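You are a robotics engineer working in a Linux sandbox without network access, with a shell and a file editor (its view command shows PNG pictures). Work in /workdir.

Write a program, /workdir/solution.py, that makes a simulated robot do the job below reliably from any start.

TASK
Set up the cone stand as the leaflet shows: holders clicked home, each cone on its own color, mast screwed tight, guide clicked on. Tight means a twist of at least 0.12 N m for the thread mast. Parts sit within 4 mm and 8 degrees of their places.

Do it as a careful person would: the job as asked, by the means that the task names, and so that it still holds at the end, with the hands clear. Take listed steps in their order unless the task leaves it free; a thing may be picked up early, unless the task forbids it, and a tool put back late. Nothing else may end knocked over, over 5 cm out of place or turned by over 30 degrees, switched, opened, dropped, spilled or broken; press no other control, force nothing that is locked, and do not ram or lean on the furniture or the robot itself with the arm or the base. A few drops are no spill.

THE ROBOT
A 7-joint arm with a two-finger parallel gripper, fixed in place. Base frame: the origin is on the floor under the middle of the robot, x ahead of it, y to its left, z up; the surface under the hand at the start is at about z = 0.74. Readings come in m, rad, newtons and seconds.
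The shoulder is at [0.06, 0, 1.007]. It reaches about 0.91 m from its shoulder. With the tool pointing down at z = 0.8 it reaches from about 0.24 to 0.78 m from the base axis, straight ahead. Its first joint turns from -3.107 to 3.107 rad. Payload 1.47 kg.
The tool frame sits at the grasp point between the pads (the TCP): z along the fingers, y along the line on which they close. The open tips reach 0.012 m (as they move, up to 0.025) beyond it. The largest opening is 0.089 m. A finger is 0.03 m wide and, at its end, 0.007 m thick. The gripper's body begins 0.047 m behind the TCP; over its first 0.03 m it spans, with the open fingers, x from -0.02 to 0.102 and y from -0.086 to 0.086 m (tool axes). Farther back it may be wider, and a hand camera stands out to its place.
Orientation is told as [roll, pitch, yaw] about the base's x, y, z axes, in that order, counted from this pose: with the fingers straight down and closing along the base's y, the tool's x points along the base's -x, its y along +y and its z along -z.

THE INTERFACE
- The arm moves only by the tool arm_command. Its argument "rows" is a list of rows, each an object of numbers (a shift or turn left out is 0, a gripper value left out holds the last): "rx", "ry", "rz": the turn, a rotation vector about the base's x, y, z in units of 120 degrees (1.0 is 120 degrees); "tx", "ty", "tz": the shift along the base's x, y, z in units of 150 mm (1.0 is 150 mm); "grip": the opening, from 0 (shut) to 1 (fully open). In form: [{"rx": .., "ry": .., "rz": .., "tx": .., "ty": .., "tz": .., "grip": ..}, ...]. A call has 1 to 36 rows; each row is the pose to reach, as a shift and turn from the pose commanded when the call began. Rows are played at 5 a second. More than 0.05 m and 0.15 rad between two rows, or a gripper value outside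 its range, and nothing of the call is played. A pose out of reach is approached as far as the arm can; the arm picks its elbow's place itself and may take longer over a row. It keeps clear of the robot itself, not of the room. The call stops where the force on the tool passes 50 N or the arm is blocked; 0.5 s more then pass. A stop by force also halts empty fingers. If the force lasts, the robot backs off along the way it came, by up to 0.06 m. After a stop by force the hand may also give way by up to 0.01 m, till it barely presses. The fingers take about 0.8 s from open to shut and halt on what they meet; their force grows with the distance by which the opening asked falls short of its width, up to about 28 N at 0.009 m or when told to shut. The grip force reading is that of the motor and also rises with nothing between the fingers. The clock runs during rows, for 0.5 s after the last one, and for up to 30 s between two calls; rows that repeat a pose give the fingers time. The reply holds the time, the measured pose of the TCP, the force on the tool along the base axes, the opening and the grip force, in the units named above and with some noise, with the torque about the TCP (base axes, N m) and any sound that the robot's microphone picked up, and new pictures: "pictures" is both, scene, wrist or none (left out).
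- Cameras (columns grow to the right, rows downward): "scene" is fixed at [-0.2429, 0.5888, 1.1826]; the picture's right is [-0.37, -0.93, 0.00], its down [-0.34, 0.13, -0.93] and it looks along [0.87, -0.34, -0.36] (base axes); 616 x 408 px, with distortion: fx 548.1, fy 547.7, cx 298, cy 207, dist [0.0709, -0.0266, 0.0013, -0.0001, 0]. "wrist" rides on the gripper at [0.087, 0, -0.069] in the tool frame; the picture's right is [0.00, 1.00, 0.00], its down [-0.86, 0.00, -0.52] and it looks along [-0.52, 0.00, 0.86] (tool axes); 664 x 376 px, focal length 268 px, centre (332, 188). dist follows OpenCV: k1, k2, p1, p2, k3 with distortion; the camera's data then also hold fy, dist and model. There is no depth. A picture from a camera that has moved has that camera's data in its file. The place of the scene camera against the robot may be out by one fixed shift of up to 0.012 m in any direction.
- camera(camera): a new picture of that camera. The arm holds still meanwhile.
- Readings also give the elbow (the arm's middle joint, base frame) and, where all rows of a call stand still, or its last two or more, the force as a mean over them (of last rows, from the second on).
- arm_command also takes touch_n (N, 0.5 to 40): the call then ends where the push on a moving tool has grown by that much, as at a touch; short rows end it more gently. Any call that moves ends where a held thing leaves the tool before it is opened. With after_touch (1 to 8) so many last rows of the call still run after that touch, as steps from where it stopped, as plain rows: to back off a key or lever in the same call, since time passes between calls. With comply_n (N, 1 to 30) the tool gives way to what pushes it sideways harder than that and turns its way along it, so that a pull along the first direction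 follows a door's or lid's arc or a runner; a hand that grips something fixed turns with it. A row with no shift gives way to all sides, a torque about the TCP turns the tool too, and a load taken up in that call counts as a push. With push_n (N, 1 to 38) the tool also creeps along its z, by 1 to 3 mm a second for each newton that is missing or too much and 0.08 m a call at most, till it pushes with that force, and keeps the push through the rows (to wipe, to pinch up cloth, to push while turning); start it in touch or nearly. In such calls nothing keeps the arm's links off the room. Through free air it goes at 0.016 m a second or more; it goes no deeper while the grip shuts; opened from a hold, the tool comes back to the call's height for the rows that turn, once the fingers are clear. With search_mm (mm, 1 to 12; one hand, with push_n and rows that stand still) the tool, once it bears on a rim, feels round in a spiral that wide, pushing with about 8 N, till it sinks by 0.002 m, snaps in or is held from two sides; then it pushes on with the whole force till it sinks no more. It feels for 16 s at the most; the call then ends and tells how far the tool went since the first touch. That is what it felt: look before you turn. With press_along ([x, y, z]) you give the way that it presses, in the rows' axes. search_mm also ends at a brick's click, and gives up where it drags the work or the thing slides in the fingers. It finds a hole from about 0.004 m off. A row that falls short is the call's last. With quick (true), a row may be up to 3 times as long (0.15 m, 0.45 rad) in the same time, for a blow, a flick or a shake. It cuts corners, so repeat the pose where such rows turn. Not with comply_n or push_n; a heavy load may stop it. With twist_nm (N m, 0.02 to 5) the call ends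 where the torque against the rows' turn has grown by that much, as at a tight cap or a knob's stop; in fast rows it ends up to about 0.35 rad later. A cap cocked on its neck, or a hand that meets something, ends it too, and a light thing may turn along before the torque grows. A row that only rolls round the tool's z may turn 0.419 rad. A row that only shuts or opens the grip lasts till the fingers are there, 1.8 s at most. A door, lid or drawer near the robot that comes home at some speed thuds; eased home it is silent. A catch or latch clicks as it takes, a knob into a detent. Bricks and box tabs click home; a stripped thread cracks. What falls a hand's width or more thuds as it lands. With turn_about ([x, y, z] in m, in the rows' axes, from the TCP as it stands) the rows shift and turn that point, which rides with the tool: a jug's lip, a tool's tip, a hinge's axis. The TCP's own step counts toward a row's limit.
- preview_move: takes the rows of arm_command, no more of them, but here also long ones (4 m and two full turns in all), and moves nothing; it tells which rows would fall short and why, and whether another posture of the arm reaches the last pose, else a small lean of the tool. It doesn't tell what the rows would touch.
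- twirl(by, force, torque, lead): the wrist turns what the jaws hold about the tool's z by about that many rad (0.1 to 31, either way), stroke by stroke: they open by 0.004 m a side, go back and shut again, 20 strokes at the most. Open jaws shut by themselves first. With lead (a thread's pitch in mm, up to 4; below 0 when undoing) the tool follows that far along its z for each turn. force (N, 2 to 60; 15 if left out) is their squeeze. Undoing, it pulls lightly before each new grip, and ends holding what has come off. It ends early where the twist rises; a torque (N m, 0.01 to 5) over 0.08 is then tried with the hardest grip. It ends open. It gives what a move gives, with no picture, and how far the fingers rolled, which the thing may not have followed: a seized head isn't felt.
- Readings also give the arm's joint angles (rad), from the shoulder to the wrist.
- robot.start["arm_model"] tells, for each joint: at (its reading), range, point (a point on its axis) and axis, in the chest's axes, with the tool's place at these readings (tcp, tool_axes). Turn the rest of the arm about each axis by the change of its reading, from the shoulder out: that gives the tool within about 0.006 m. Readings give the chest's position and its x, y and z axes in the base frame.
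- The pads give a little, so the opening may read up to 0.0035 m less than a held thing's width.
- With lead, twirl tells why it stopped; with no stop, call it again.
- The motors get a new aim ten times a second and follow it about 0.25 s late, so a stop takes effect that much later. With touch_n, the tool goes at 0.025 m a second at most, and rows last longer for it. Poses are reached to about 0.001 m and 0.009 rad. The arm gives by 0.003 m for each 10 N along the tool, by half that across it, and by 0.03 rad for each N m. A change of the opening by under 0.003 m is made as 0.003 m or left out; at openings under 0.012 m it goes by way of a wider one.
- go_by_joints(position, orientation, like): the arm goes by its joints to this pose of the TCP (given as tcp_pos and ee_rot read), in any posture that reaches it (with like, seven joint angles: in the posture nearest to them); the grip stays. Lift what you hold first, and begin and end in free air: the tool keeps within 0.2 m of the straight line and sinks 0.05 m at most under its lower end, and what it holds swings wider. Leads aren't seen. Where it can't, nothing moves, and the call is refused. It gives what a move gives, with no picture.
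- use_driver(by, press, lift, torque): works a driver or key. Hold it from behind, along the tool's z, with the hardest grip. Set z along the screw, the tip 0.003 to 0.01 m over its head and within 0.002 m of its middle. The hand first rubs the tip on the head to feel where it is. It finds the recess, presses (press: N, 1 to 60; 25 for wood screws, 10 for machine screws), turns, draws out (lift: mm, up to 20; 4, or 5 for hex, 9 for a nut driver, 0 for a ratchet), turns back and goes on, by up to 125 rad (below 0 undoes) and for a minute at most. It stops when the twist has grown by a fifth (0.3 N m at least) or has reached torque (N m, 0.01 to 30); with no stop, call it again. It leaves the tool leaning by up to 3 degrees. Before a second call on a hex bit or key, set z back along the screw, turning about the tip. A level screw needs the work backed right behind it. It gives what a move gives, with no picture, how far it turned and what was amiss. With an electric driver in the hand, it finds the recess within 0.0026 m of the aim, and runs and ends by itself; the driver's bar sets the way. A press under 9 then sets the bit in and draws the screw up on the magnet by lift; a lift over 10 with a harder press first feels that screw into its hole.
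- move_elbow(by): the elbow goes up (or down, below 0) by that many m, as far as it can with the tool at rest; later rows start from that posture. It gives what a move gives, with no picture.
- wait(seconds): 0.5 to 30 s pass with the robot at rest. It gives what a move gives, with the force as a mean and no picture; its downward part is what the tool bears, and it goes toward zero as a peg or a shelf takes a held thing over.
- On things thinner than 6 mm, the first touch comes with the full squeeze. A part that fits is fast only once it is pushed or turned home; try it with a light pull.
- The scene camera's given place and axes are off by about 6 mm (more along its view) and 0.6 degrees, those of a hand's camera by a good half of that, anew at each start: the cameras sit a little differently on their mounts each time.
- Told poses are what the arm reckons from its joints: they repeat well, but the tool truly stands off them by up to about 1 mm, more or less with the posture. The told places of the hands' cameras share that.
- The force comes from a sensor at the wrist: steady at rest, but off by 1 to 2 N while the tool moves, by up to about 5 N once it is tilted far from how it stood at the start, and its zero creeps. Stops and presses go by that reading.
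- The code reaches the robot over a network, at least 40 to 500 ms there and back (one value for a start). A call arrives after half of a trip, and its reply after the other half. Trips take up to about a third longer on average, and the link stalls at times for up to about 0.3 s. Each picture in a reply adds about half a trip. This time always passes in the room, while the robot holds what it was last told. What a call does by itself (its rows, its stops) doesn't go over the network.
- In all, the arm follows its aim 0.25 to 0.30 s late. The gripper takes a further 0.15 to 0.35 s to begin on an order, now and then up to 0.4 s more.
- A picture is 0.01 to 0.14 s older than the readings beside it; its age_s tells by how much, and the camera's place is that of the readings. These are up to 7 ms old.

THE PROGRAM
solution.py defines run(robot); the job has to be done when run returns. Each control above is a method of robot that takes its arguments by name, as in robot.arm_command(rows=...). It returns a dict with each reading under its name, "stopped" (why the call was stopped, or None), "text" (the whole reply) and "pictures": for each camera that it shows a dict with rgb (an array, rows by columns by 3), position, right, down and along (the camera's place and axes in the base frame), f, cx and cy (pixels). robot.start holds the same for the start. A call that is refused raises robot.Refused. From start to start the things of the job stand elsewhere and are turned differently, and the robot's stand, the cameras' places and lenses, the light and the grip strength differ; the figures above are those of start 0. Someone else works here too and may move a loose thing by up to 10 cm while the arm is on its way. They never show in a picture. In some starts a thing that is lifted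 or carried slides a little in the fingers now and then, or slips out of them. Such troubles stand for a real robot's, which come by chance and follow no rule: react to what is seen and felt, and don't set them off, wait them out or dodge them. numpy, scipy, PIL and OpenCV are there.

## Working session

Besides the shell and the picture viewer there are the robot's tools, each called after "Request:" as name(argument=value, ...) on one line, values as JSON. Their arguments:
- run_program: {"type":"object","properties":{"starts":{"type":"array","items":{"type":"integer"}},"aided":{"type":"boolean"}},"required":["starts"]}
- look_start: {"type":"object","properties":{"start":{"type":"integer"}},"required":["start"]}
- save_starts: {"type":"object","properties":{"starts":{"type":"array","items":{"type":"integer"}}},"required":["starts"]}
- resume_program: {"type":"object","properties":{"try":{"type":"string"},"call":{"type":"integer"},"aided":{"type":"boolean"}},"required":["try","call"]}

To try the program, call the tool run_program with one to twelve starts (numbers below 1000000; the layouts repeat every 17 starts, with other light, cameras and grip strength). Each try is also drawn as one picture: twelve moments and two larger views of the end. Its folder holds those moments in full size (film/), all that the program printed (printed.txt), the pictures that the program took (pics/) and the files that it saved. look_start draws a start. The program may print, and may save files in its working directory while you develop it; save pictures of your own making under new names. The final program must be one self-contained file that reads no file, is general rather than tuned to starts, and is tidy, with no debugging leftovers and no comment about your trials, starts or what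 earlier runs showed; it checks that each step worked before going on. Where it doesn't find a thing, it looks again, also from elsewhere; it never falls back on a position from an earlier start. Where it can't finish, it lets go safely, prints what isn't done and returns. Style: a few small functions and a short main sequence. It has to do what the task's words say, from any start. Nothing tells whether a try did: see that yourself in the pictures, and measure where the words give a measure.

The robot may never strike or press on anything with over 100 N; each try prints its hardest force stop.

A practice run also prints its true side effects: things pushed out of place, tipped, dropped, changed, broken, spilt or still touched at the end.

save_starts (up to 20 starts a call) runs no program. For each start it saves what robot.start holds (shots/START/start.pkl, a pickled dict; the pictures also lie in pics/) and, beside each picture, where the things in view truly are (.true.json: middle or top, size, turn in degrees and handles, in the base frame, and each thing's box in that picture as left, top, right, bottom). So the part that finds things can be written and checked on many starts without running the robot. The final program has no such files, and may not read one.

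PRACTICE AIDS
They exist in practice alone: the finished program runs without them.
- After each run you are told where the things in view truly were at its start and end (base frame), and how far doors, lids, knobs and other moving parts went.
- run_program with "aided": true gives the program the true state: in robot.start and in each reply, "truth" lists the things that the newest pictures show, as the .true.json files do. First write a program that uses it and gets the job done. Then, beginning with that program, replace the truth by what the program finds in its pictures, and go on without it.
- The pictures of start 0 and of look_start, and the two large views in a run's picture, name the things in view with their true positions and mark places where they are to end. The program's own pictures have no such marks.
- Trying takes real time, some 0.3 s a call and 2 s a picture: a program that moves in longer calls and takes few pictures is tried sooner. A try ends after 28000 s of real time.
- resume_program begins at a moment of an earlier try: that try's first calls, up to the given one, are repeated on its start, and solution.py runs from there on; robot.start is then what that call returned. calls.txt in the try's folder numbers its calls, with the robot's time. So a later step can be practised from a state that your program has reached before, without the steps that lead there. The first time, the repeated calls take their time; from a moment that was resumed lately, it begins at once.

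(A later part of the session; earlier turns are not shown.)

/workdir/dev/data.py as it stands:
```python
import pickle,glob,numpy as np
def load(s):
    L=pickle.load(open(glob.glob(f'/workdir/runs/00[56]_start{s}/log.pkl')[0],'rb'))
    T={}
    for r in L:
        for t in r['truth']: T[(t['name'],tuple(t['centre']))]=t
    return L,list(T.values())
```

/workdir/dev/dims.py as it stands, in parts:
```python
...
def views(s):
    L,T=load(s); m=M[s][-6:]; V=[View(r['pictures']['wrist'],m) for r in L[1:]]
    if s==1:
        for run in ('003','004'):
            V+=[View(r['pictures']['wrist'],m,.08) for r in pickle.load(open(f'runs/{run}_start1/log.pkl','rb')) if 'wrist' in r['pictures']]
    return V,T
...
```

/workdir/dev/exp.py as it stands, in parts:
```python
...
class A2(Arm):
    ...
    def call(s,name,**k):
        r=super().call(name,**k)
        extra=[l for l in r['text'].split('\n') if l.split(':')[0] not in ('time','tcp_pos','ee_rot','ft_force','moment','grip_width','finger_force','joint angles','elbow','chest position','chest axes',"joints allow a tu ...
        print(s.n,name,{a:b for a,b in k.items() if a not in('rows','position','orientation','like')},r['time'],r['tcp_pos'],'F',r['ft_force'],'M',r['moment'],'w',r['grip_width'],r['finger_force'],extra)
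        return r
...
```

View /workdir/dev/t.png

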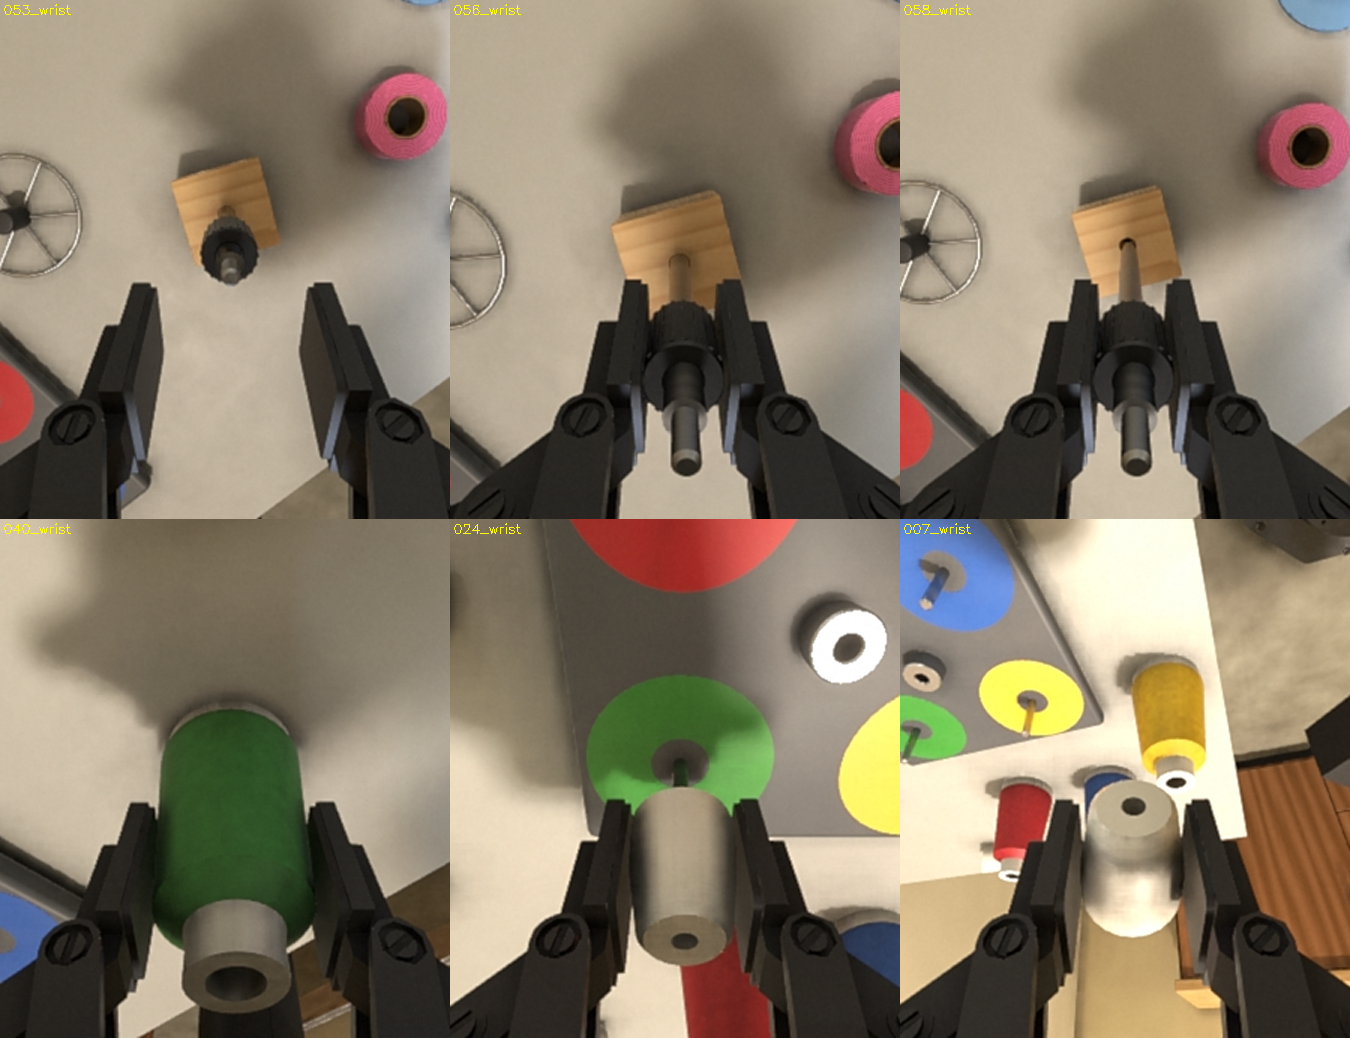

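```bash
cd /workdir; cat > dev/p1.py <<'E'
"""Sets up the cone stand: holders clicked home, cones on their colours, mast tight, guide on."""
import itertools

import cv2
import numpy as np
from scipy import ndimage
from scipy.spatial import Delaunay
from scipy.spatial.transform import Rotation

UP = np.array([0., 0., 1.])
SHOULDER = np.array([.06, 0., 1.007])
TOOL_DOWN = np.diag([-1., 1., -1.])
TABLE_GUESS = .74
PLATE, PLATE_HALF, BOSS, PIN = .017, .095, .0131, .034
PINS = .052 * np.array([[1, 1, 0], [-1, 1, 0], [-1, -1, 0], [1, -1, 0]])
COLOURS = ("blue", "red", "green", "yellow")
# Lowest and highest hue, saturation and value of each tint.
TINTS = {"red": ((-14, .5, .1), (14, 1, 1)), "yellow": ((35, .6, .15), (68, 1, 1)),
         "green": ((80, .33, .08), (155, 1, 1)), "blue": ((200, .3, .08), (245, 1, 1)),
         "pale": ((-60, 0, .3), (300, .45, 1)), "dark": ((-60, 0, 0), (300, .5, .33))}


class Trouble(Exception):
    """A step did not work out, so the table has to be looked over again."""


# ---------------------------------------------------------------- geometry

def turn(vector):
    return Rotation.from_rotvec(vector).as_matrix()


def unit(v):
    return v / (np.linalg.norm(v, axis=-1, keepdims=True) + 1e-12)


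def wrap(angle):
    return (angle + np.pi) % (2 * np.pi) - np.pi


def heading(angle):
    return np.stack([np.cos(angle), np.sin(angle), 0 * angle], -1)


def bearing(v):
    return np.arctan2(v[..., 1], v[..., 0])


def tipped(yaw, tilt):
    """Axes whose z is tipped from the vertical by `tilt` towards `yaw`."""
    return turn(yaw * UP) @ turn([0, tilt, 0])


def righting(axis):
    """The shortest turn that brings `axis` upright."""
    about = np.cross(axis, UP)
    return turn(unit(about) * np.arctan2(np.linalg.norm(about), axis[2]))


def hand(yaw, lean=0.):
    """Tool axes with the camera on the side `yaw` and the fingers leaning towards that side."""
    return tipped(yaw + np.pi, lean) @ TOOL_DOWN


def circle(radius, height, gap=.004):
    """Points on a level circle, and the circle's direction at each."""
    count = max(10, int(2 * np.pi * radius / gap))
    out = heading(np.arange(count) * 2 * np.pi / count)
    return radius * out + height * UP, np.cross(UP, out)


class Shape:
    """A turned part: profile and visible rims as (radius, height) in mm, and how it can rest.

    A rest is a tilt in degrees and the foot's height over the ground; `key` is the height of
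    the point on the axis that shows the part's tint."""

    def __init__(self, profile, rims, key=0., rests=(), discs=()):
        self.radii, self.heights = np.array(profile, float).T / 1000
        self.heights += 1e-7 * np.arange(len(profile))
        self.key, self.rests = key, rests
        circles = [circle(r / 1000, h / 1000) for r, h in rims]
        circles += [(circle(r / 1000, 0)[0] + pin, circle(r / 1000, 0)[1]) for r in discs for pin in PINS]
        self.rim_points, self.rim_ways = (np.concatenate(part) for part in zip(*circles))
        levels = np.arange(.002, self.heights[-1] - .001, .003)
        self.sides = self.radius(levels), levels, (self.radius(levels + 1e-5) - self.radius(levels)) / 1e-5
        skin = [circle(r, h, .008)[0] for r, h in zip(self.radius(levels[::3]), levels[::3])]
        self.skin = np.concatenate(skin + [self.rim_points[::2]])

    def radius(self, height):
        return np.interp(height, self.heights, self.radii, 0, 0)

    def outline(self, eyes):
        """Edge points, their directions and whether they show, from each eye in the part's frame."""
        radius, level, slope = (np.tile(v, 2) for v in self.sides)
        cosine = (radius + slope * (eyes[:, 2:] - level)) / (np.hypot(eyes[:, :1], eyes[:, 1:2]) + 1e-9)
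        side = np.repeat([1, -1], len(level) // 2)
        out = heading(bearing(eyes)[:, None] + side * np.arccos(np.clip(cosine, -1, 1)))
        each = (len(eyes), 1, 1)
        points = np.hstack([radius[:, None] * out + level[:, None] * UP, np.tile(self.rim_points, each)])
        ways = np.hstack([slope[:, None] * out + UP, np.tile(self.rim_ways, each)])
        steps = np.array([.002, .005, .01, .02, .04, .07])[:, None, None, None]
        rays = points + steps * unit(eyes[:, None] - points)
        shows = (np.hypot(rays[..., 0], rays[..., 1]) > self.radius(rays[..., 2]) - 3e-4).all(0)
        shows[:, :len(level)] &= np.abs(cosine) < 1
        return points, ways, shows


SHAPES = {
    "base": Shape([(11.6, 0), (11.6, 13.1)], [(11.6, 13.1), (4.4, 13.1)], discs=(38, 11.7)),
    "holder": Shape([(16.5, 0), (16.5, 13), (11, 40)], [(3.8, 0), (16.5, 0), (11, 40), (3.8, 40)],
                    .017, [(0, 0), (100, .0185), (180, .04)]),
    "cone": Shape([(25.5, 0), (27, 8), (21, 78), (12, 78), (12, 94)],
                  [(25.5, 0), (27, 8), (21, 78), (12, 78), (12, 94), (6.5, 94)], .035, [(0, 0), (95, .0276)]),
    "mast": Shape([(4, 0), (4, 12), (5, 12), (5, 121), (11, 121), (11, 149), (5, 149), (5, 165), (3, 165), (3, 179)],
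                  [(4, 0), (5, 12), (11, 121), (11, 149), (5, 165), (3, 179)], .135, [(0, .006), (87, .0045)]),
    "guide": Shape([(8.7, 0), (8.7, 27.5)], [(8.7, 27.5), (45, 2), (48, 2)], .02, [(0, 0)]),
    "block": Shape([(42, 0), (42, 40)], [(42, 40), (28, 40), (14, 40)]),
}


class Thing:
    """Something on the table: the middle of its foot, and its axes with z along it."""

    def __init__(self, kind, foot, axes=np.eye(3), tint=None):
        self.kind, self.shape, self.foot, self.axes, self.tint = kind, SHAPES[kind], foot, axes, tint

    def __str__(self):
        return f"{self.tint} cone" if self.kind == "cone" else self.kind

    @property
    def axis(self):
        return self.axes[:, 2]

    @property
    def key(self):
        return self.foot + self.shape.key * self.axis

    @property
    def upright(self):
        return self.axis[2] > .9

    def at(self, points):
        return self.foot + points @ self.axes.T

    def outline(self, eye):
        points, ways, shows = self.shape.outline(((eye - self.foot) @ self.axes)[None])
        return self.at(points[shows]), ways[shows] @ self.axes.T


def hand_boxes(opening):
    """Low and high corners of boxes round the hand in tool axes; the first five show in pictures."""
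    half, tip = opening / 2, .025 - .013 * (opening / .089) ** 2
    links = .053 + .4 * opening
    return np.array([
        [(-.015, half, tip - .022), (.015, half + .0075, tip)],
        [(-.015, -half - .0075, tip - .022), (.015, -half, tip)],
        [(-.016, half, tip - .06), (.016, half + .014, tip - .02)],
        [(-.016, -half - .014, tip - .06), (.016, -half, tip - .02)],
        [(-.02, -links, -.065), (.02, links, tip - .06)],
        [(-.03, -max(links, .055), -.13), (.03, max(links, .055), -.047)],
        [(-.045, -.048, -.3), (.045, .048, -.13)],
        [(-.06, -.03, -.13), (-.03, .03, -.085)],
        [(.03, -.015, -.135), (.09, .015, -.09)],
        [(.07, -.022, -.105), (.112, .022, -.066)]])


# ---------------------------------------------------------------- vision

def sample(image, pixels):
    """The image's values at fractional pixels; zero outside it."""
    flat = pixels.reshape(-1, 2).astype("f4")
    padded = np.concatenate([flat, np.zeros((256 - len(flat) % 256, 2), "f4")]).reshape(-1, 256, 2)
    values = cv2.remap(image, padded, None, cv2.INTER_LINEAR).reshape((-1,) + image.shape[2:])
    return values[:len(flat)].reshape(pixels.shape[:-1] + image.shape[2:])


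def edge_strength(tensor, across):
    """Strength of the edges that run at right angles to the direction `across`."""
    x, y = across[..., 0], across[..., 1]
    wanted = tensor[..., 0] * x * x + 2 * tensor[..., 1] * x * y + tensor[..., 2] * y * y
    return np.sqrt(np.maximum(3 * wanted - 2 * (tensor[..., 0] + tensor[..., 2]), 0))


def sureness(strength):
    return strength ** 2 / (strength ** 2 + .01 ** 2)


class View:
    """A wrist picture. `mount` is the shared correction of the camera's told place and axes."""

    def __init__(self, picture, mount, hand_corners):
        self.mount, self.hand_corners, self.raw = mount, hand_corners, picture["rgb"]
        self.told_eye = np.array(picture["position"], float)
        self.told_axes = np.array([picture["right"], picture["down"], picture["along"]], float).T
        self.f, self.centre = picture["f"], np.array([picture["cx"], picture["cy"]]) - .5
        rgb = cv2.GaussianBlur(self.raw.astype("f4"), (0, 0), .7)
        self.hsv = cv2.cvtColor(rgb / 255, cv2.COLOR_RGB2HSV)
        self.hsv[..., 0] = (self.hsv[..., 0] + 60) % 360 - 60
        red, green, blue = np.moveaxis(rgb, 2, 0)
        layers = np.dstack([rgb.mean(2), 1.5 * (red - blue), .7 * (red + blue - 2 * green)])
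        light = 32 * (cv2.GaussianBlur(rgb.mean(2), (0, 0), 5)[..., None] + 20)
        gx, gy = cv2.Scharr(layers, -1, 1, 0) / light, cv2.Scharr(layers, -1, 0, 1) / light
        self.tensor = np.dstack([(gx * gx).sum(2), (gx * gy).sum(2), (gy * gy).sum(2)])
        self.edge_maps = None

    @property
    def eye(self):
        return self.told_eye + self.told_axes @ self.mount[:3]

    @property
    def axes(self):
        return self.told_axes @ turn(self.mount[3:])

    def project(self, points):
        seen = (points - self.eye) @ self.axes
        return np.clip(self.centre + self.f * seen[..., :2] / np.maximum(seen[..., 2:], 1e-3), -3e4, 3e4)

    def across(self, points, ways):
        """Pixels of outline points, and the directions across the outline there."""
        pixels = self.project(points)
        along = unit(self.project(points + 1e-4 * ways) - pixels)
        return pixels, np.stack([-along[..., 1], along[..., 0]], -1)

    def tint(self, name):
        low, high = np.array(TINTS[name], float)
        return cv2.inRange(self.hsv, low, high + 1e-3).astype("f4") / 255

    def clear(self, things=()):
        """Mask of the pixels that neither the hand nor these things cover."""
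        mask = np.pad(np.ones(np.array(self.raw.shape[:2]) - 6, "f4"), 3)
        solids = list(self.hand_corners)
        for thing in things:
            rims = [thing.at(circle(r, h)[0]) for r, h in zip(thing.shape.radii, thing.shape.heights)]
            solids += [np.concatenate(pair) for pair in zip(rims, rims[1:])]
        for solid in solids:
            cv2.fillConvexPoly(mask, cv2.convexHull(np.round(self.project(solid)).astype("i4")), 0)
        return cv2.erode(mask, np.ones((5, 5)))

    def nearest_edges(self, pixels, across, reach):
        """How far across the outline the best edge within reach lies, and how sure it is."""
        steps = np.arange(-np.ceil(reach) - 1, np.ceil(reach) + 1.1, .5)
        line = edge_strength(sample(self.tensor, pixels[:, None] + steps[:, None] * across[:, None]), across[:, None])
        inner = line[:, 2:-2]
        merit = (inner >= line[:, 1:-3]) * (inner >= line[:, 3:-1]) * inner / (inner + .03)
        merit *= np.exp(-.5 * (1.5 * steps[2:-2] / reach) ** 2)
        best = merit.argmax(1) + 2
        before, peak, after = (line[np.arange(len(best)), best + k] for k in (-2, 0, 2))
        shift = np.clip(.5 * (before - after) / np.minimum(before - 2 * peak + after, -1e-6), -.6, .6)
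        return steps[best] + shift, (merit.max(1) > 0) * sureness(peak)

    def rough_edges(self, pixels, across):
        """Whether an edge of about the right direction lies near each pixel."""
        if self.edge_maps is None:
            maps = np.array([sureness(edge_strength(self.tensor, way)) for way in heading(np.arange(8) * np.pi / 8)], "f4")
            maps = np.array([cv2.dilate(layer, np.ones((3, 3))) for layer in maps])
            self.edge_maps = maps - .6 * np.roll(maps, 4, 0)
        rows, columns = self.raw.shape[:2]
        x, y = np.moveaxis(np.round(pixels).astype(int), -1, 0)
        layer = np.round(bearing(across) * 8 / np.pi).astype(int) % 8
        return self.edge_maps[layer, y.clip(0, rows - 1), x.clip(0, columns - 1)]


def fit(thing, views, spread, frame=np.eye(3), others=(), reaches=(6, 4, 3, 2, 1.5, 1.5), mount_spread=0.):
    """Moves a thing till its outline lies on the edges; returns the share that does, by view.

    `spread` tells how far it may be off: three shifts and three turns, along the axes of `frame`."""
    spread = np.r_[spread, mount_spread * np.repeat([1, 2], 3)]
    foot, axes, pivot, mount = thing.foot, thing.axes, thing.key, views[0].mount.copy()
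    masks = [view.clear([other for other in others if other is not thing and (
        thing.kind == "base" or np.linalg.norm(other.key - view.eye) < np.linalg.norm(pivot - view.eye))])
        for view in views]
    change = np.zeros(12)
    for reach in reaches:
        normal, pull, shares = np.eye(12), -change, []
        for view, mask in zip(views, masks):
            points, ways = thing.outline(view.eye)
            pixels, across = view.across(points, ways)
            shown = sample(mask, pixels) > .99
            if shown.sum() < max(12, .2 * len(shown)):
                continue
            points, across = points[shown], across[shown]
            offset, sure = view.nearest_edges(pixels[shown], across, reach)
            seen = (points - view.eye) @ view.axes
            slope = np.c_[across, -(across * seen[:, :2]).sum(1) / seen[:, 2]] * view.f / seen[:, 2:]
            way = slope @ view.axes.T
            rates = np.hstack([way @ frame, np.cross(points - thing.key, way) @ frame, -slope, np.cross(slope, seen)]) * spread
            weight = sure / (1 + (offset / (.4 * reach)) ** 2)
            normal += rates.T @ (rates * weight[:, None])
            pull += rates.T @ (weight * offset)
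            shares.append(np.mean(sure * (np.abs(offset) < 1.2)))
        change = change + np.linalg.solve(normal, pull)
        shift, twist, remount = np.split(change * spread, [3, 6])
        twist = turn(frame @ twist)
        thing.foot, thing.axes = pivot + frame @ shift + twist @ (foot - pivot), twist @ axes
        views[0].mount[:] = mount + remount
    return sorted(shares, reverse=True)


def table_grid(step):
    """Cells of a level grid over all that the arm can reach."""
    x, y = np.meshgrid(np.arange(-.4, .92, step), np.arange(-.92, .92, step), indexing="ij")
    return np.stack([x + SHOULDER[0], y, 0 * x], -1)


def tint_share(views, points, name):
    """The share of the views of each point in which it has that tint."""
    hits = count = 0
    for view in views:
        pixels, mask = view.project(points), view.clear()
        hits, count = hits + sample(view.tint(name) * mask, pixels), count + sample(mask, pixels)
    return hits / np.maximum(count, 1)


def bare_radius(views, points):
    """How far the table is seen to be bare round each point."""
    radius = np.zeros(points.shape[:-1])
    for view in views:
        plain = (view.tensor[..., 0] + view.tensor[..., 2] < .014 ** 2) * view.clear() * view.tint("pale")
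        room = cv2.distanceTransform(plain.astype("u1"), cv2.DIST_L2, 3)
        radius = np.maximum(radius, sample(room, view.project(points)) * ((points - view.eye) @ view.axes[:, 2]) / view.f)
    return radius


def find_base(views, height):
    """The base and the colour at each of its pins, from four discs of different colour; or None."""
    step = .005
    cells = table_grid(step) + height * UP
    band = np.abs(np.hypot(*np.mgrid[-7:8, -7:8]) * step - .029) < .006
    maps = np.array([cv2.filter2D(tint_share(views, cells, name), -1, band / band.sum()) for name in COLOURS])
    best = (.3, None, None)
    for yaw in np.radians(np.arange(0, 90, 4)):
        shifts = np.round(PINS @ turn(yaw * UP).T / step).astype(int)
        at_pins = np.array([np.roll(maps, -shift[:2], (1, 2)) for shift in shifts])
        score = at_pins.max(0).min(0) * at_pins.max(1).min(0)
        x, y = np.unravel_index(score.argmax(), score.shape)
        if score[x, y] > best[0]:
            best = (score[x, y], Thing("base", cells[x, y], turn(yaw * UP)),
                    [COLOURS[k] for k in at_pins[:, :, x, y].argmax(1)])
    return best[1:]


def match_outline(shape, cells, poses, views):
    """How well the outline meets the edges, for each pose (rows) with its key point at each cell."""
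    middle = cells.mean(0)
    feet = middle - shape.key * poses[:, :, 2]
    total, count = np.zeros((2, len(poses), len(cells)))
    for view, mask in views:
        shifts = view.project(cells) - view.project(middle)
        if not sample(mask, view.project(cells)).any():
            continue
        points, ways, shows = shape.outline(np.einsum("nij,ni->nj", poses, view.eye - feet))
        back = poses.transpose(0, 2, 1)
        pixels, across = view.across(feet[:, None] + points @ back, ways @ back)
        pixels = pixels[:, None] + shifts[:, None]
        weight = sample(mask, pixels) * (shows / shows.sum(1, keepdims=True))[:, None]
        total += (view.rough_edges(pixels, across[:, None]) * weight).sum(2)
        count += weight.sum(2)
    return total / (count + .3)


def guesses(kind, tint, views, cells, most):
    """The likeliest poses of a thing that rests at one of the ground's cells."""
    shape, found = SHAPES[kind], []
    masked = [(view, view.clear()) for view in views]
    for tilt, height in shape.rests:
        yaws = np.arange(18 if tilt % 180 else 1) * np.pi / 9
        poses = np.array([tipped(yaw, np.radians(tilt)) for yaw in yaws])
        keys = cells + (height + shape.key * poses[0, 2, 2]) * UP
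        keys = keys[tint_share(views, keys, tint) > .45]
        tiles = np.floor(keys[:, 0] / .04) * 1000 + np.floor(keys[:, 1] / .04)
        for tile in np.unique(tiles):
            near = keys[tiles == tile]
            score = match_outline(shape, near, poses, masked)
            for pose in np.argsort(-score.max(1))[:2]:
                foot = near[score[pose].argmax()] - shape.key * poses[pose, :, 2]
                found.append((score[pose].max(), Thing(kind, foot, poses[pose], tint)))
    return sorted(found, key=lambda pair: -pair[0])[:most]
E
cat > dev/off.py <<'E'
import sys,time,pickle; sys.path.insert(0,'/workdir/dev')
from data import load
import numpy as np
np.set_printoptions(precision=2,suppress=True,linewidth=170)
def mkviews(m,s,mount):
    L,T=load(s); V=[]
    for r in L[1:]:
        pic=r['pictures']['wrist']; A=np.array([pic['right'],pic['down'],pic['along']]).T
        C=np.array([[0,1,0],[-.856,0,-.516],[-.516,0,.856]]).T
        R=A@np.linalg.inv(C); p=np.array(pic['position'])-R@[.087,0,-.069]
        import itertools
        corners=[p+np.array(list(itertools.product(*b.T)))@R.T for b in m.hand_boxes(0)[:5]]
        V.append(m.View(pic,mount,corners))
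    return V,T
E
cat > dev/t1.py <<'E'
from off import *
import p1 as m
from p1 import *
for s in map(int,sys.argv[1:]):
    t0=time.time(); mount=np.zeros(6); V,T=mkviews(m,s,mount)
    base,cols=find_base(V[:6],.757); t1=time.time()
    sh=fit(base,V,[.01,.01,.005,0,0,.1],reaches=(10,8,6,4,3,2,2,1.5),mount_spread=.004)
    tb=[t for t in T if t['name']=='cone stand base'][0]
    print('==',s,cols,(base.foot[:2]-tb['centre'][:2])*1000,base.foot[2].round(4),mount*1000,np.array(sh)[[0,-1]],'t %.1f %.1f'%(t1-t0,time.time()-t1))
    V=V[:6]; table=base.foot[2]-PLATE
    cells=table_grid(.004).reshape(-1,3); cells=cells[np.hypot(cells[:,0]-.06,cells[:,1])<.9]
    on=np.abs((cells-base.foot)@base.axes)[:,:2].max(1)<PLATE_HALF
    cells[:,2]=table+on*PLATE
    cells=cells[bare_radius(V,cells+.012*UP)<.022]
    known=[]
    for kind,tint,name in [('cone',c,c+' serger cone') for c in COLOURS]+[('mast','dark','thread mast'),('guide','dark','thread guide'),('holder','pale','cone holder')]:
        t0=time.time(); G=guesses(kind,tint,V,cells,30 if kind=='holder' else 6); t1=time.time(); out=[]
        tr=[t for t in T if t['name']==name]
        for sc,g in G:
            sh=fit(g,V,[.005,.005,.001,.01,.01,.3],others=known,reaches=(3,3,2,1.5,1.5))
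            out.append((np.mean(sh[:3]) if sh else 0,sc,g,len(sh)))
        out.sort(key=lambda o:-o[0]); keep=[]
        for o in out:
            if all(np.linalg.norm(o[2].key-k[2].key)>.025 for k in keep): keep.append(o)
        txt=[]
        for q,sc,g,n in keep[:len(tr)+1]:
            c=g.foot+g.axis*g.shape.heights[-1]/2; t=min(tr,key=lambda t:np.linalg.norm(c-t['centre'])); d=np.linalg.norm(c-t['centre'])*1000
            txt.append('%.2f/%.2f n%d '%(q,sc,n)+('OK%.1f'%d+(' y%d'%np.degrees(wrap(bearing(g.axis)-np.radians(t['yaw']))) if kind=='holder' else '') if d<8 else 'false(%d,%d)'%(d,np.degrees(np.arccos(g.axis[2].clip(-1,1))))))
        known+=[k[2] for k in keep[:len(tr)]]
        print('  ',name,'%.1f+%.1fs'%(t1-t0,time.time()-t1),' | '.join(txt))
E
cd dev; python3 t1.py 0 1 2
```

```text
== 0 ['blue', 'red', 'green', 'yellow'] [ 0.16 -0.34] 0.7569 [ 2.79  0.14  5.96  1.47 -1.25  5.2 ] [1.   0.96] t 0.5 0.1
   blue serger cone 0.7+0.1s 0.90/0.88 n4 OK0.3 | 0.41/0.59 n2 false(434,0)
   red serger cone 0.5+0.1s 0.95/0.91 n5 OK0.2 | 0.39/0.46 n2 false(570,94)
   green serger cone 0.5+0.1s 0.92/0.89 n4 OK1.1 | 0.33/0.44 n2 false(396,95)
   yellow serger cone 0.6+0.1s 0.90/0.87 n4 OK0.6 | 0.37/0.46 n2 false(325,0)
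   thread mast 2.0+0.1s 0.69/0.60 n3 OK0.9 | 0.47/0.52 n1 false(953,87)
   thread guide 0.3+0.1s 0.77/0.77 n6 OK1.4 | 0.33/0.61 n6 false(140,0)
   cone holder 8.7+0.6s 0.86/0.65 n6 OK0.8 y0 | 0.85/0.70 n5 OK0.8 y0 | 0.83/0.74 n3 OK1.3 y0 | 0.79/0.69 n4 OK1.1 y-1 | 0.61/0.68 n2 false(268,179)
== 1 ['green', 'yellow', 'blue', 'red'] [-0.42 -0.75] 0.7565 [-2.31  0.05 -3.75 -5.27  9.07  2.12] [0.99 0.93] t 0.5 0.1
   blue serger cone 0.5+0.1s 0.92/0.88 n3 OK1.7 | 0.35/0.48 n4 false(395,0)
   red serger cone 0.4+0.1s 0.94/0.90 n4 OK1.5 | 0.37/0.48 n4 false(313,0)
   green serger cone 0.6+0.1s 0.96/0.87 n6 OK1.6 | 0.42/0.40 n1 false(779,94)
   yellow serger cone 0.4+0.1s 0.87/0.85 n2 OK1.1 | 0.44/0.45 n5 false(462,0)
   thread mast 2.2+0.1s 0.70/0.64 n4 OK2.2 | 0.45/0.53 n1 false(744,86)
   thread guide 0.3+0.2s 0.81/0.82 n6 OK2.6 | 0.36/0.66 n6 false(230,0)
   cone holder 9.0+0.6s 0.92/0.72 n5 OK1.5 y0 | 0.87/0.77 n6 OK1.9 y0 | 0.82/0.58 n3 OK1.6 y0 | 0.81/0.69 n4 OK1.4 y0 | 0.69/0.54 n2 false(333,100)
== 2 ['green', 'yellow', 'blue', 'red'] [ 0.86 -0.9 ] 0.7566 [-0.8  -0.96 -8.   -1.86 -1.34  0.48] [1.   0.91] t 0.5 0.1
   blue serger cone 0.6+0.1s 0.95/0.91 n6 OK0.7 | 0.46/0.42 n4 false(437,94)
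   red serger cone 0.4+0.1s 0.94/0.82 n2 OK0.8 | 0.28/0.46 n5 false(371,0)
   green serger cone 0.7+0.1s 0.90/0.81 n4 OK1.7 | 0.47/0.43 n1 false(947,94)
   yellow serger cone 0.3+0.1s 0.90/0.88 n3 OK2.3 | 0.43/0.43 n4 false(373,94)
   thread mast 2.7+0.1s 0.73/0.62 n6 OK1.8 | 0.38/0.52 n2 false(800,86)
   thread guide 0.4+0.1s 0.83/0.78 n6 OK1.7 | 0.35/0.60 n3 false(245,0)
   cone holder 8.6+0.6s 0.85/0.77 n4 OK2.1 y0 | 0.78/0.65 n2 OK1.4 y1 | 0.75/0.64 n3 OK0.8 y0 | 0.60/0.63 n4 false(256,179) | 0.51/0.57 n2 false(143,100)
```

```bash
cd /workdir/dev; sed -i "s/'false(%d,%d)'%(d,np.degrees(np.arccos(g.axis\[2\].clip(-1,1))))/'false(%.2f,%.2f,%d)'%(c[0],c[1],np.degrees(np.arccos(g.axis[2].clip(-1,1))))/" t1.py; export OMP_NUM_THREADS=1; (python3 t1.py 0 1 2 3 4 5 6 7 8 > o1.txt &  python3 t1.py 9 10 11 12 13 14 15 16 > o2.txt; wait); cat o1.txt o2.txt | grep -E "holder" | cut -c24-; cat o1.txt o2.txt | grep -E "mast|guide" | cut -c10-90 | paste - - ; cat o1.txt o2.txt | grep serger | awk '{print $5,$7}' | sort | head -4;  cat o1.txt o2.txt | grep serger | awk '{print $9}' | sort | tail -2
```

```text
 0.86/0.65 n6 OK0.8 y0 | 0.85/0.70 n5 OK0.8 y0 | 0.83/0.74 n3 OK1.3 y0 | 0.79/0.69 n4 OK1.1 y-1 | 0.61/0.68 n2 false(0.81,0.38,179)
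 0.92/0.72 n5 OK1.5 y0 | 0.87/0.77 n6 OK1.9 y0 | 0.82/0.58 n3 OK1.6 y0 | 0.81/0.69 n4 OK1.4 y0 | 0.69/0.54 n2 false(0.15,0.32,100)
 0.85/0.77 n4 OK2.1 y0 | 0.78/0.65 n2 OK1.4 y1 | 0.75/0.64 n3 OK0.8 y0 | 0.60/0.63 n4 false(0.77,0.34,179) | 0.51/0.57 n2 false(0.08,0.32,100)
 0.94/0.69 n6 OK1.6 y0 | 0.90/0.61 n6 OK1.4 y0 | 0.87/0.74 n5 OK1.9 y0 | 0.74/0.57 n1 OK1.0 y0 | 0.62/0.64 n6 false(0.71,0.33,179)
 0.86/0.68 n6 OK0.8 y0 | 0.85/0.76 n5 OK1.3 y0 | 0.84/0.73 n4 OK0.9 y0 | 0.78/0.69 n4 OK0.8 y0 | 0.52/0.53 n3 false(0.90,-0.01,0)
 0.86/0.63 n6 OK1.0 y0 | 0.84/0.69 n3 OK1.3 y0 | 0.80/0.70 n3 OK1.3 y-1 | 0.75/0.69 n3 OK1.6 y-1 | 0.58/0.53 n1 false(0.26,-0.54,99)
 0.85/0.59 n4 OK0.5 y0 | 0.85/0.59 n6 OK0.3 y0 | 0.82/0.65 n4 OK0.7 y0 | 0.77/0.69 n5 OK1.3 y-1 | 0.55/0.52 n3 false(0.25,0.42,99)
 0.88/0.69 n6 OK2.5 y1 | 0.84/0.71 n3 OK1.6 y0 | 0.83/0.71 n6 OK3.0 y0 | 0.75/0.59 n5 OK1.8 y0 | 0.73/0.51 n1 false(0.91,-0.13,179)
 0.89/0.74 n6 OK1.0 y1 | 0.89/0.75 n6 OK0.7 y0 | 0.72/0.69 n2 OK2.1 y-1 | 0.71/0.55 n2 false(0.15,0.32,100) | 0.71/0.67 n3 OK0.8 y0
 0.82/0.72 n6 OK1.1 y0 | 0.80/0.66 n3 OK0.9 y0 | 0.80/0.70 n6 OK0.9 y0 | 0.74/0.69 n4 OK1.4 y-2 | 0.58/0.66 n4 false(0.70,0.46,179)
 0.92/0.67 n5 OK0.5 y0 | 0.89/0.58 n4 OK0.8 y0 | 0.79/0.63 n3 OK1.1 y0 | 0.79/0.65 n4 OK1.4 y0 | 0.59/0.50 n1 false(0.84,0.20,179)
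s 0.83/0.58 n5 OK1.6 y0 | 0.80/0.64 n3 OK1.5 y2 | 0.75/0.63 n2 OK0.8 y-1 | 0.75/0.63 n6 OK2.2 y2 | 0.49/0.67 n5 false(0.63,0.43,179)
 0.91/0.72 n6 OK0.8 y0 | 0.87/0.71 n4 OK0.5 y0 | 0.87/0.69 n6 OK1.6 y0 | 0.76/0.67 n2 OK0.8 y0 | 0.62/0.51 n4 false(0.84,0.32,100)
 0.90/0.69 n5 OK1.4 y0 | 0.89/0.75 n4 OK2.3 y0 | 0.85/0.62 n3 OK0.9 y1 | 0.80/0.63 n5 OK1.4 y0 | 0.59/0.59 n1 false(0.92,0.04,179)
 0.95/0.58 n6 OK1.6 y0 | 0.86/0.69 n2 OK1.6 y0 | 0.77/0.55 n2 OK1.4 y0 | 0.57/0.60 n2 OK3.3 y-8 | 0.56/0.53 n1 false(0.90,-0.07,100)
 0.95/0.61 n5 OK1.5 y0 | 0.90/0.67 n5 OK0.9 y0 | 0.85/0.69 n2 OK2.2 y0 | 0.78/0.54 n1 OK1.2 y0 | 0.55/0.53 n2 false(0.35,0.23,99)
 0.90/0.55 n1 OK1.3 y0 | 0.87/0.68 n4 OK0.4 y0 | 0.80/0.67 n4 OK0.9 y0 | 0.79/0.71 n4 OK0.9 y-1 | 0.60/0.53 n1 false(0.23,0.18,100)
 mast 1.9+0.1s 0.69/0.60 n3 OK0.9 | 0.47/0.52 n1 false(0.05,0.89,87)	 guide 0.3+0.1s 0.77/0.77 n6 OK1.4 | 0.33/0.61 n6 false(0.55,0.34,0)
 mast 2.2+0.1s 0.70/0.64 n4 OK2.2 | 0.45/0.53 n1 false(0.30,-0.51,86)	 guide 0.3+0.2s 0.81/0.82 n6 OK2.6 | 0.36/0.66 n6 false(0.53,0.15,0)
 mast 2.7+0.1s 0.73/0.62 n6 OK1.8 | 0.38/0.52 n2 false(-0.08,0.61,86)	 guide 0.4+0.1s 0.83/0.78 n6 OK1.7 | 0.35/0.60 n3 false(0.43,0.19,0)
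 mast 3.2+0.1s 0.75/0.56 n2 OK1.2 | 0.43/0.51 n1 false(0.38,0.79,86)	 guide 0.4+0.1s 0.86/0.80 n6 OK1.9 | 0.33/0.59 n6 false(0.48,0.22,0)
 mast 3.0+0.1s 0.75/0.68 n4 OK0.7 | 0.47/0.54 n3 false(0.34,0.21,87)	 guide 0.4+0.1s 0.76/0.77 n6 OK1.8 | 0.36/0.66 n6 false(0.50,0.24,0)
 mast 3.0+0.1s 0.71/0.56 n4 OK1.1 | 0.55/0.54 n5 false(0.81,0.28,86)	 guide 0.4+0.1s 0.81/0.80 n6 OK1.4 | 0.44/0.62 n4 false(0.81,-0.22,0)
 mast 2.6+0.1s 0.66/0.55 n2 OK1.4 | 0.41/0.52 n1 false(0.33,-0.47,87)	 guide 0.4+0.1s 0.79/0.79 n6 OK0.3 | 0.30/0.53 n6 false(0.61,0.40,1)
 mast 3.4+0.1s 0.76/0.61 n4 OK2.0 | 0.67/0.59 n1 false(-0.02,0.92,86)	 guide 0.5+0.1s 0.84/0.74 n5 OK2.4 | 0.56/0.71 n4 false(0.75,-0.08,1)
 mast 3.1+0.1s 0.67/0.64 n3 OK1.8 | 0.47/0.53 n1 false(0.30,-0.50,87)	 guide 0.4+0.1s 0.73/0.78 n6 OK0.6 | 0.53/0.62 n3 false(0.85,-0.19,0)
 mast 2.2+0.1s 0.76/0.72 n4 OK0.7 | 0.40/0.51 n6 false(0.47,0.30,86)	 guide 0.3+0.1s 0.77/0.77 n5 OK0.9 | 0.32/0.64 n6 false(0.33,0.39,0)
 mast 5.0+0.1s 0.52/0.56 n2 false(0.08,0.69,0) | 0.50/0.55 n1 false(0.13,0.83,87)	 guide 0.6+0.1s 0.73/0.78 n4 OK1.6 | 0.38/0.62 n3 false(0.88,-0.15,0)
 mast 2.8+0.1s 0.68/0.58 n4 OK0.9 | 0.43/0.50 n6 false(0.28,0.42,86)	 guide 0.4+0.1s 0.70/0.71 n6 OK1.7 | 0.36/0.67 n6 false(0.42,0.33,0)
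 mast 3.4+0.1s 0.76/0.53 n2 OK1.6 | 0.52/0.54 n5 false(0.82,0.31,86)	 guide 0.5+0.1s 0.86/0.76 n6 OK2.1 | 0.43/0.64 n3 false(0.85,-0.18,0)
 mast 4.9+0.1s 0.73/0.55 n2 OK1.5 | 0.55/0.56 n1 false(0.01,0.93,86)	 guide 0.6+0.1s 0.88/0.77 n6 OK1.8 | 0.59/0.62 n4 false(0.82,-0.08,1)
 mast 3.2+0.1s 0.73/0.58 n3 OK1.3 | 0.52/0.50 n5 false(0.80,0.23,86)	 guide 0.4+0.1s 0.87/0.78 n6 OK1.4 | 0.44/0.65 n2 false(0.77,-0.18,0)
 mast 2.9+0.1s 0.73/0.63 n3 OK0.9 | 0.47/0.52 n1 false(-0.00,0.86,86)	 guide 0.4+0.1s 0.85/0.73 n6 OK0.6 | 0.49/0.63 n4 false(0.74,-0.15,1)
 mast 3.2+0.1s 0.68/0.61 n4 OK1.2 | 0.39/0.52 n1 false(0.34,0.83,87)	 guide 0.4+0.1s 0.78/0.77 n6 OK0.8 | 0.48/0.62 n4 false(0.81,-0.22,0)
0.81/0.84 OK0.8
0.85/0.82 OK0.9
0.85/0.86 OK2.2
0.86/0.87 OK1.1
0.49/0.45
0.49/0.49
```

```bash
cd /workdir/dev; cat > t2.py <<'E'
from off import *
import p1 as m
from p1 import *
M=pickle.load(open('mounts.pkl','rb'))
ims=[]
def raised(views):
    sift=cv2.SIFT_create(contrastThreshold=.02); F=[]
    for v in views:
        k,d=sift.detectAndCompute(cv2.cvtColor(v.raw,cv2.COLOR_RGB2GRAY),v.clear().astype('u1'))
        px=np.array([p.pt for p in k])-.25; F.append((v,unit(np.c_[(px-v.centre)/v.f,np.ones(len(px))])@v.axes.T,d))
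    out=[]
    for (a,ra,da),(b,rb,db) in itertools.combinations(F,2):
        mm=np.array([(x.queryIdx,x.trainIdx) for x,y in cv2.BFMatcher().knnMatch(da,db,k=2) if x.distance<.8*y.distance]).reshape(-1,2)
        u,w=ra[mm[:,0]],rb[mm[:,1]]; n=np.cross(u,w); d=b.eye-a.eye
        t=(np.cross(d,w)*n).sum(1)/(n*n).sum(1); gap=np.abs(unit(n)@d)
        out.append((a.eye+t[:,None]*u)[(gap<.002)&(t>.05)&(np.linalg.norm(n,axis=1)>.15)])
    return np.concatenate(out)
for s in map(int,sys.argv[1:]):
    V,T=mkviews(m,s,M[s][-6:].copy())
    cells=table_grid(.004)+.74*UP
    b=bare_radius(V[:6],cells); im=cv2.applyColorMap((b/.06*255).clip(0,255).astype('u1'),cv2.COLORMAP_VIRIDIS)
    t0=time.time(); P=raised(V); P=P[(P[:,2]>.755)&(P[:,2]<1.1)]; 
    for p in P: cv2.circle(im,(int((p[1]+.92)/.004),int((p[0]+.34)/.004)),1,(0,int(min(255,(p[2]-.74)*1000)),255),-1)
    L=[t for t in T if t['name']=='leaflet']
    for l in L:
        R=turn([0,0,np.radians(l['yaw'])]); c=np.array(l['centre'])
        q=(P-c)@R; k=(np.abs(q[:,0])<.22)&(np.abs(q[:,1])<.11)
        if k.sum()>5: print(s,len(P),k.sum(),'x',q[k,0].min().round(3),q[k,0].max().round(3),'zmax',P[k,2].max().round(3),np.polyfit(P[k,2]-.74,q[k,1],1).round(3),'%.1fs'%(time.time()-t0),l['size'])
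        C=c+np.array([[-.21,-.096,0],[.21,-.096,0],[.21,.096,0],[-.21,.096,0]])@R.T
        cv2.polylines(im,[np.c_[(C[:,1]+.92)/.004,(C[:,0]+.34)/.004].astype('i4')],True,(255,255,255))
    ims.append(im[60:,130:][::-1,::-1])
cv2.imwrite('t.png',np.vstack([np.hstack(ims[i:i+4]) for i in range(0,len(ims),4)]))
E
python3 t2.py 0 1 2 3 4 5 6 7 8 9 10 11
```

```text
0 586 437 x -0.197 0.121 zmax 0.905 [ 0.57 -0.1 ] 0.5s [0.42, 0.193, 0.265]
1 402 230 x -0.116 0.183 zmax 0.902 [ 0.54 -0.1 ] 0.5s [0.42, 0.193, 0.265]
2 353 236 x -0.193 0.179 zmax 0.96 [ 0.58 -0.1 ] 0.6s [0.42, 0.193, 0.265]
3 126 72 x -0.195 0.18 zmax 0.86 [ 0.56 -0.1 ] 0.4s [0.42, 0.193, 0.265]
4 336 219 x -0.191 0.174 zmax 0.88 [ 0.6 -0.1] 0.5s [0.42, 0.193, 0.265]
5 281 160 x -0.189 0.176 zmax 0.908 [ 0.57 -0.1 ] 0.4s [0.42, 0.193, 0.265]
6 278 141 x -0.19 0.198 zmax 0.873 [ 0.58 -0.1 ] 0.4s [0.42, 0.193, 0.265]
7 301 210 x -0.119 0.173 zmax 0.908 [ 0.57 -0.1 ] 0.4s [0.42, 0.193, 0.265]
8 408 270 x -0.207 0.121 zmax 0.928 [ 0.52 -0.1 ] 0.4s [0.42, 0.193, 0.265]
9 409 259 x -0.197 0.183 zmax 0.915 [ 0.58 -0.1 ] 0.5s [0.42, 0.193, 0.265]
10 546 386 x -0.183 0.203 zmax 0.893 [ 0.57 -0.1 ] 0.5s [0.42, 0.193, 0.265]
11 397 274 x -0.19 0.164 zmax 0.993 [ 0.57 -0.1 ] 0.5s [0.42, 0.193, 0.265]
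```

View /workdir/dev/t.png

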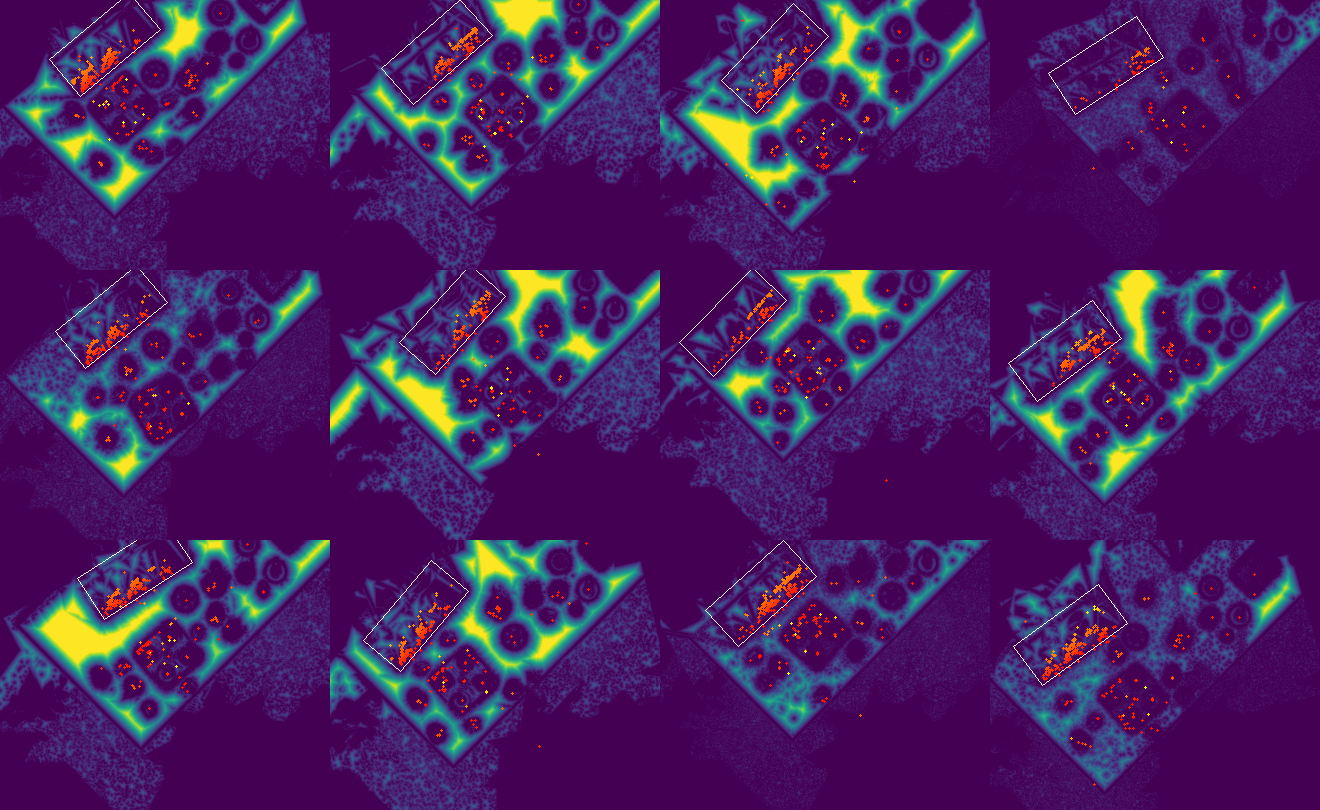

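```bash
cd /workdir/dev; cat > t3.py <<'E'
from off import *
from p1 import *
C=np.array([[0,1,0],[-.856,0,-.516],[-.516,0,.856]]).T
def fake(r,az,lean,z=1.06,dy=0):
    R=hand(az+dy,lean); p=SHOULDER*[1,1,0]+r*heading(np.array(az))+z*UP; A=R@C
    pic=dict(rgb=np.zeros((376,664,3),'u1'),position=p+R@[.087,0,-.069],right=A[:,0],down=A[:,1],along=A[:,2],f=268,cx=332,cy=188)
    return View(pic,np.zeros(6),[p+np.array(list(itertools.product(*b.T)))@R.T for b in hand_boxes(0)[:5]])
sets={'old':[(.42,0,.54),(.42,-.6,.54),(.64,-.45,.54),(.64,0,.54),(.64,.45,.54),(.42,.6,.54)],
 'a':[(.34,-.45,.4),(.5,-.6,.45),(.7,-.4,.5),(.7,0,.5),(.7,.4,.5),(.5,.6,.45),(.34,.45,.4),(.46,0,.4)],
 'b':[(.36,-.5,.35),(.54,-.55,.4),(.7,-.35,.45),(.68,0,.45),(.7,.35,.45),(.54,.55,.4),(.36,.5,.35),(.42,0,.3)],
 'c':[(.36,-.5,.3),(.56,-.55,.35),(.7,-.3,.4),(.7,.3,.4),(.56,.55,.35),(.36,.5,.3),(.38,0,.3),(.58,0,.4)]}
for n,S in sets.items():
    V=[fake(*s) for s in S]; print(n)
    for z,rs in ((.755,(.25,.32,.4,.5,.6,.7,.78,.85)),(.88,(.45,.55,.65,.75,.82))):
        row=[]
        for r in rs:
            P=SHOULDER*[1,1,0]+r*heading(np.linspace(-.9,0,10))+z*UP
            c=sum((sample(cv2.erode(v.clear(),np.ones((21,21))),v.project(P))>.99)&(unit(v.eye-P)[:,2]>.64) for v in V)
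            row.append(''.join(map(str,c)))
        print(z,*row)
d=[]
for s in range(17):
    L,T=load(s); b=[t for t in T if t['name']=='cone stand base'][0]
    a=lambda t:bearing(np.array(t['centre'])-SHOULDER)
    d+=[(round(np.hypot(t['centre'][0]-.06,t['centre'][1]),2),round(a(t)-a(b),2)) for t in T if abs(a(t)-a(b))>.58 and ('cone' in t['name'] or 'thread' in t['name'])]
print(np.array(sorted(d)).T)
E
python3 t3.py
```

```text
old
0.755 0000000000 1111112222 2211123322 3332244545 3344336655 2244444566 1113332445 1112222233
0.88 1122222233 1223224433 2211234432 1111122223 0111122221
a
0.755 1212211122 2333333334 3333334544 3334445555 3434344777 2234434664 2113323445 1112222343
0.88 2212234444 2212222245 1222334432 0111122323 0111122223
b
0.755 2122221122 3333333432 3333334555 3343356567 3444445877 2224434455 2222233445 1111222345
0.88 2232233445 2212222435 1222222342 1111122333 0011122223
c
0.755 3222221122 2333333345 3334445555 3554456767 4444435577 2234334455 2222234445 0111222232
0.88 2222224543 2111433244 1122332343 1111123333 0011111122
[[ 0.39  0.41  0.42  0.43  0.43  0.52  0.53  0.54  0.56  0.57  0.62  0.66  0.69]
 [ 0.62 -0.62  0.59  0.7   0.75  0.68  0.62 -0.78 -0.74 -0.71 -0.75 -0.59 -0.67]]
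```

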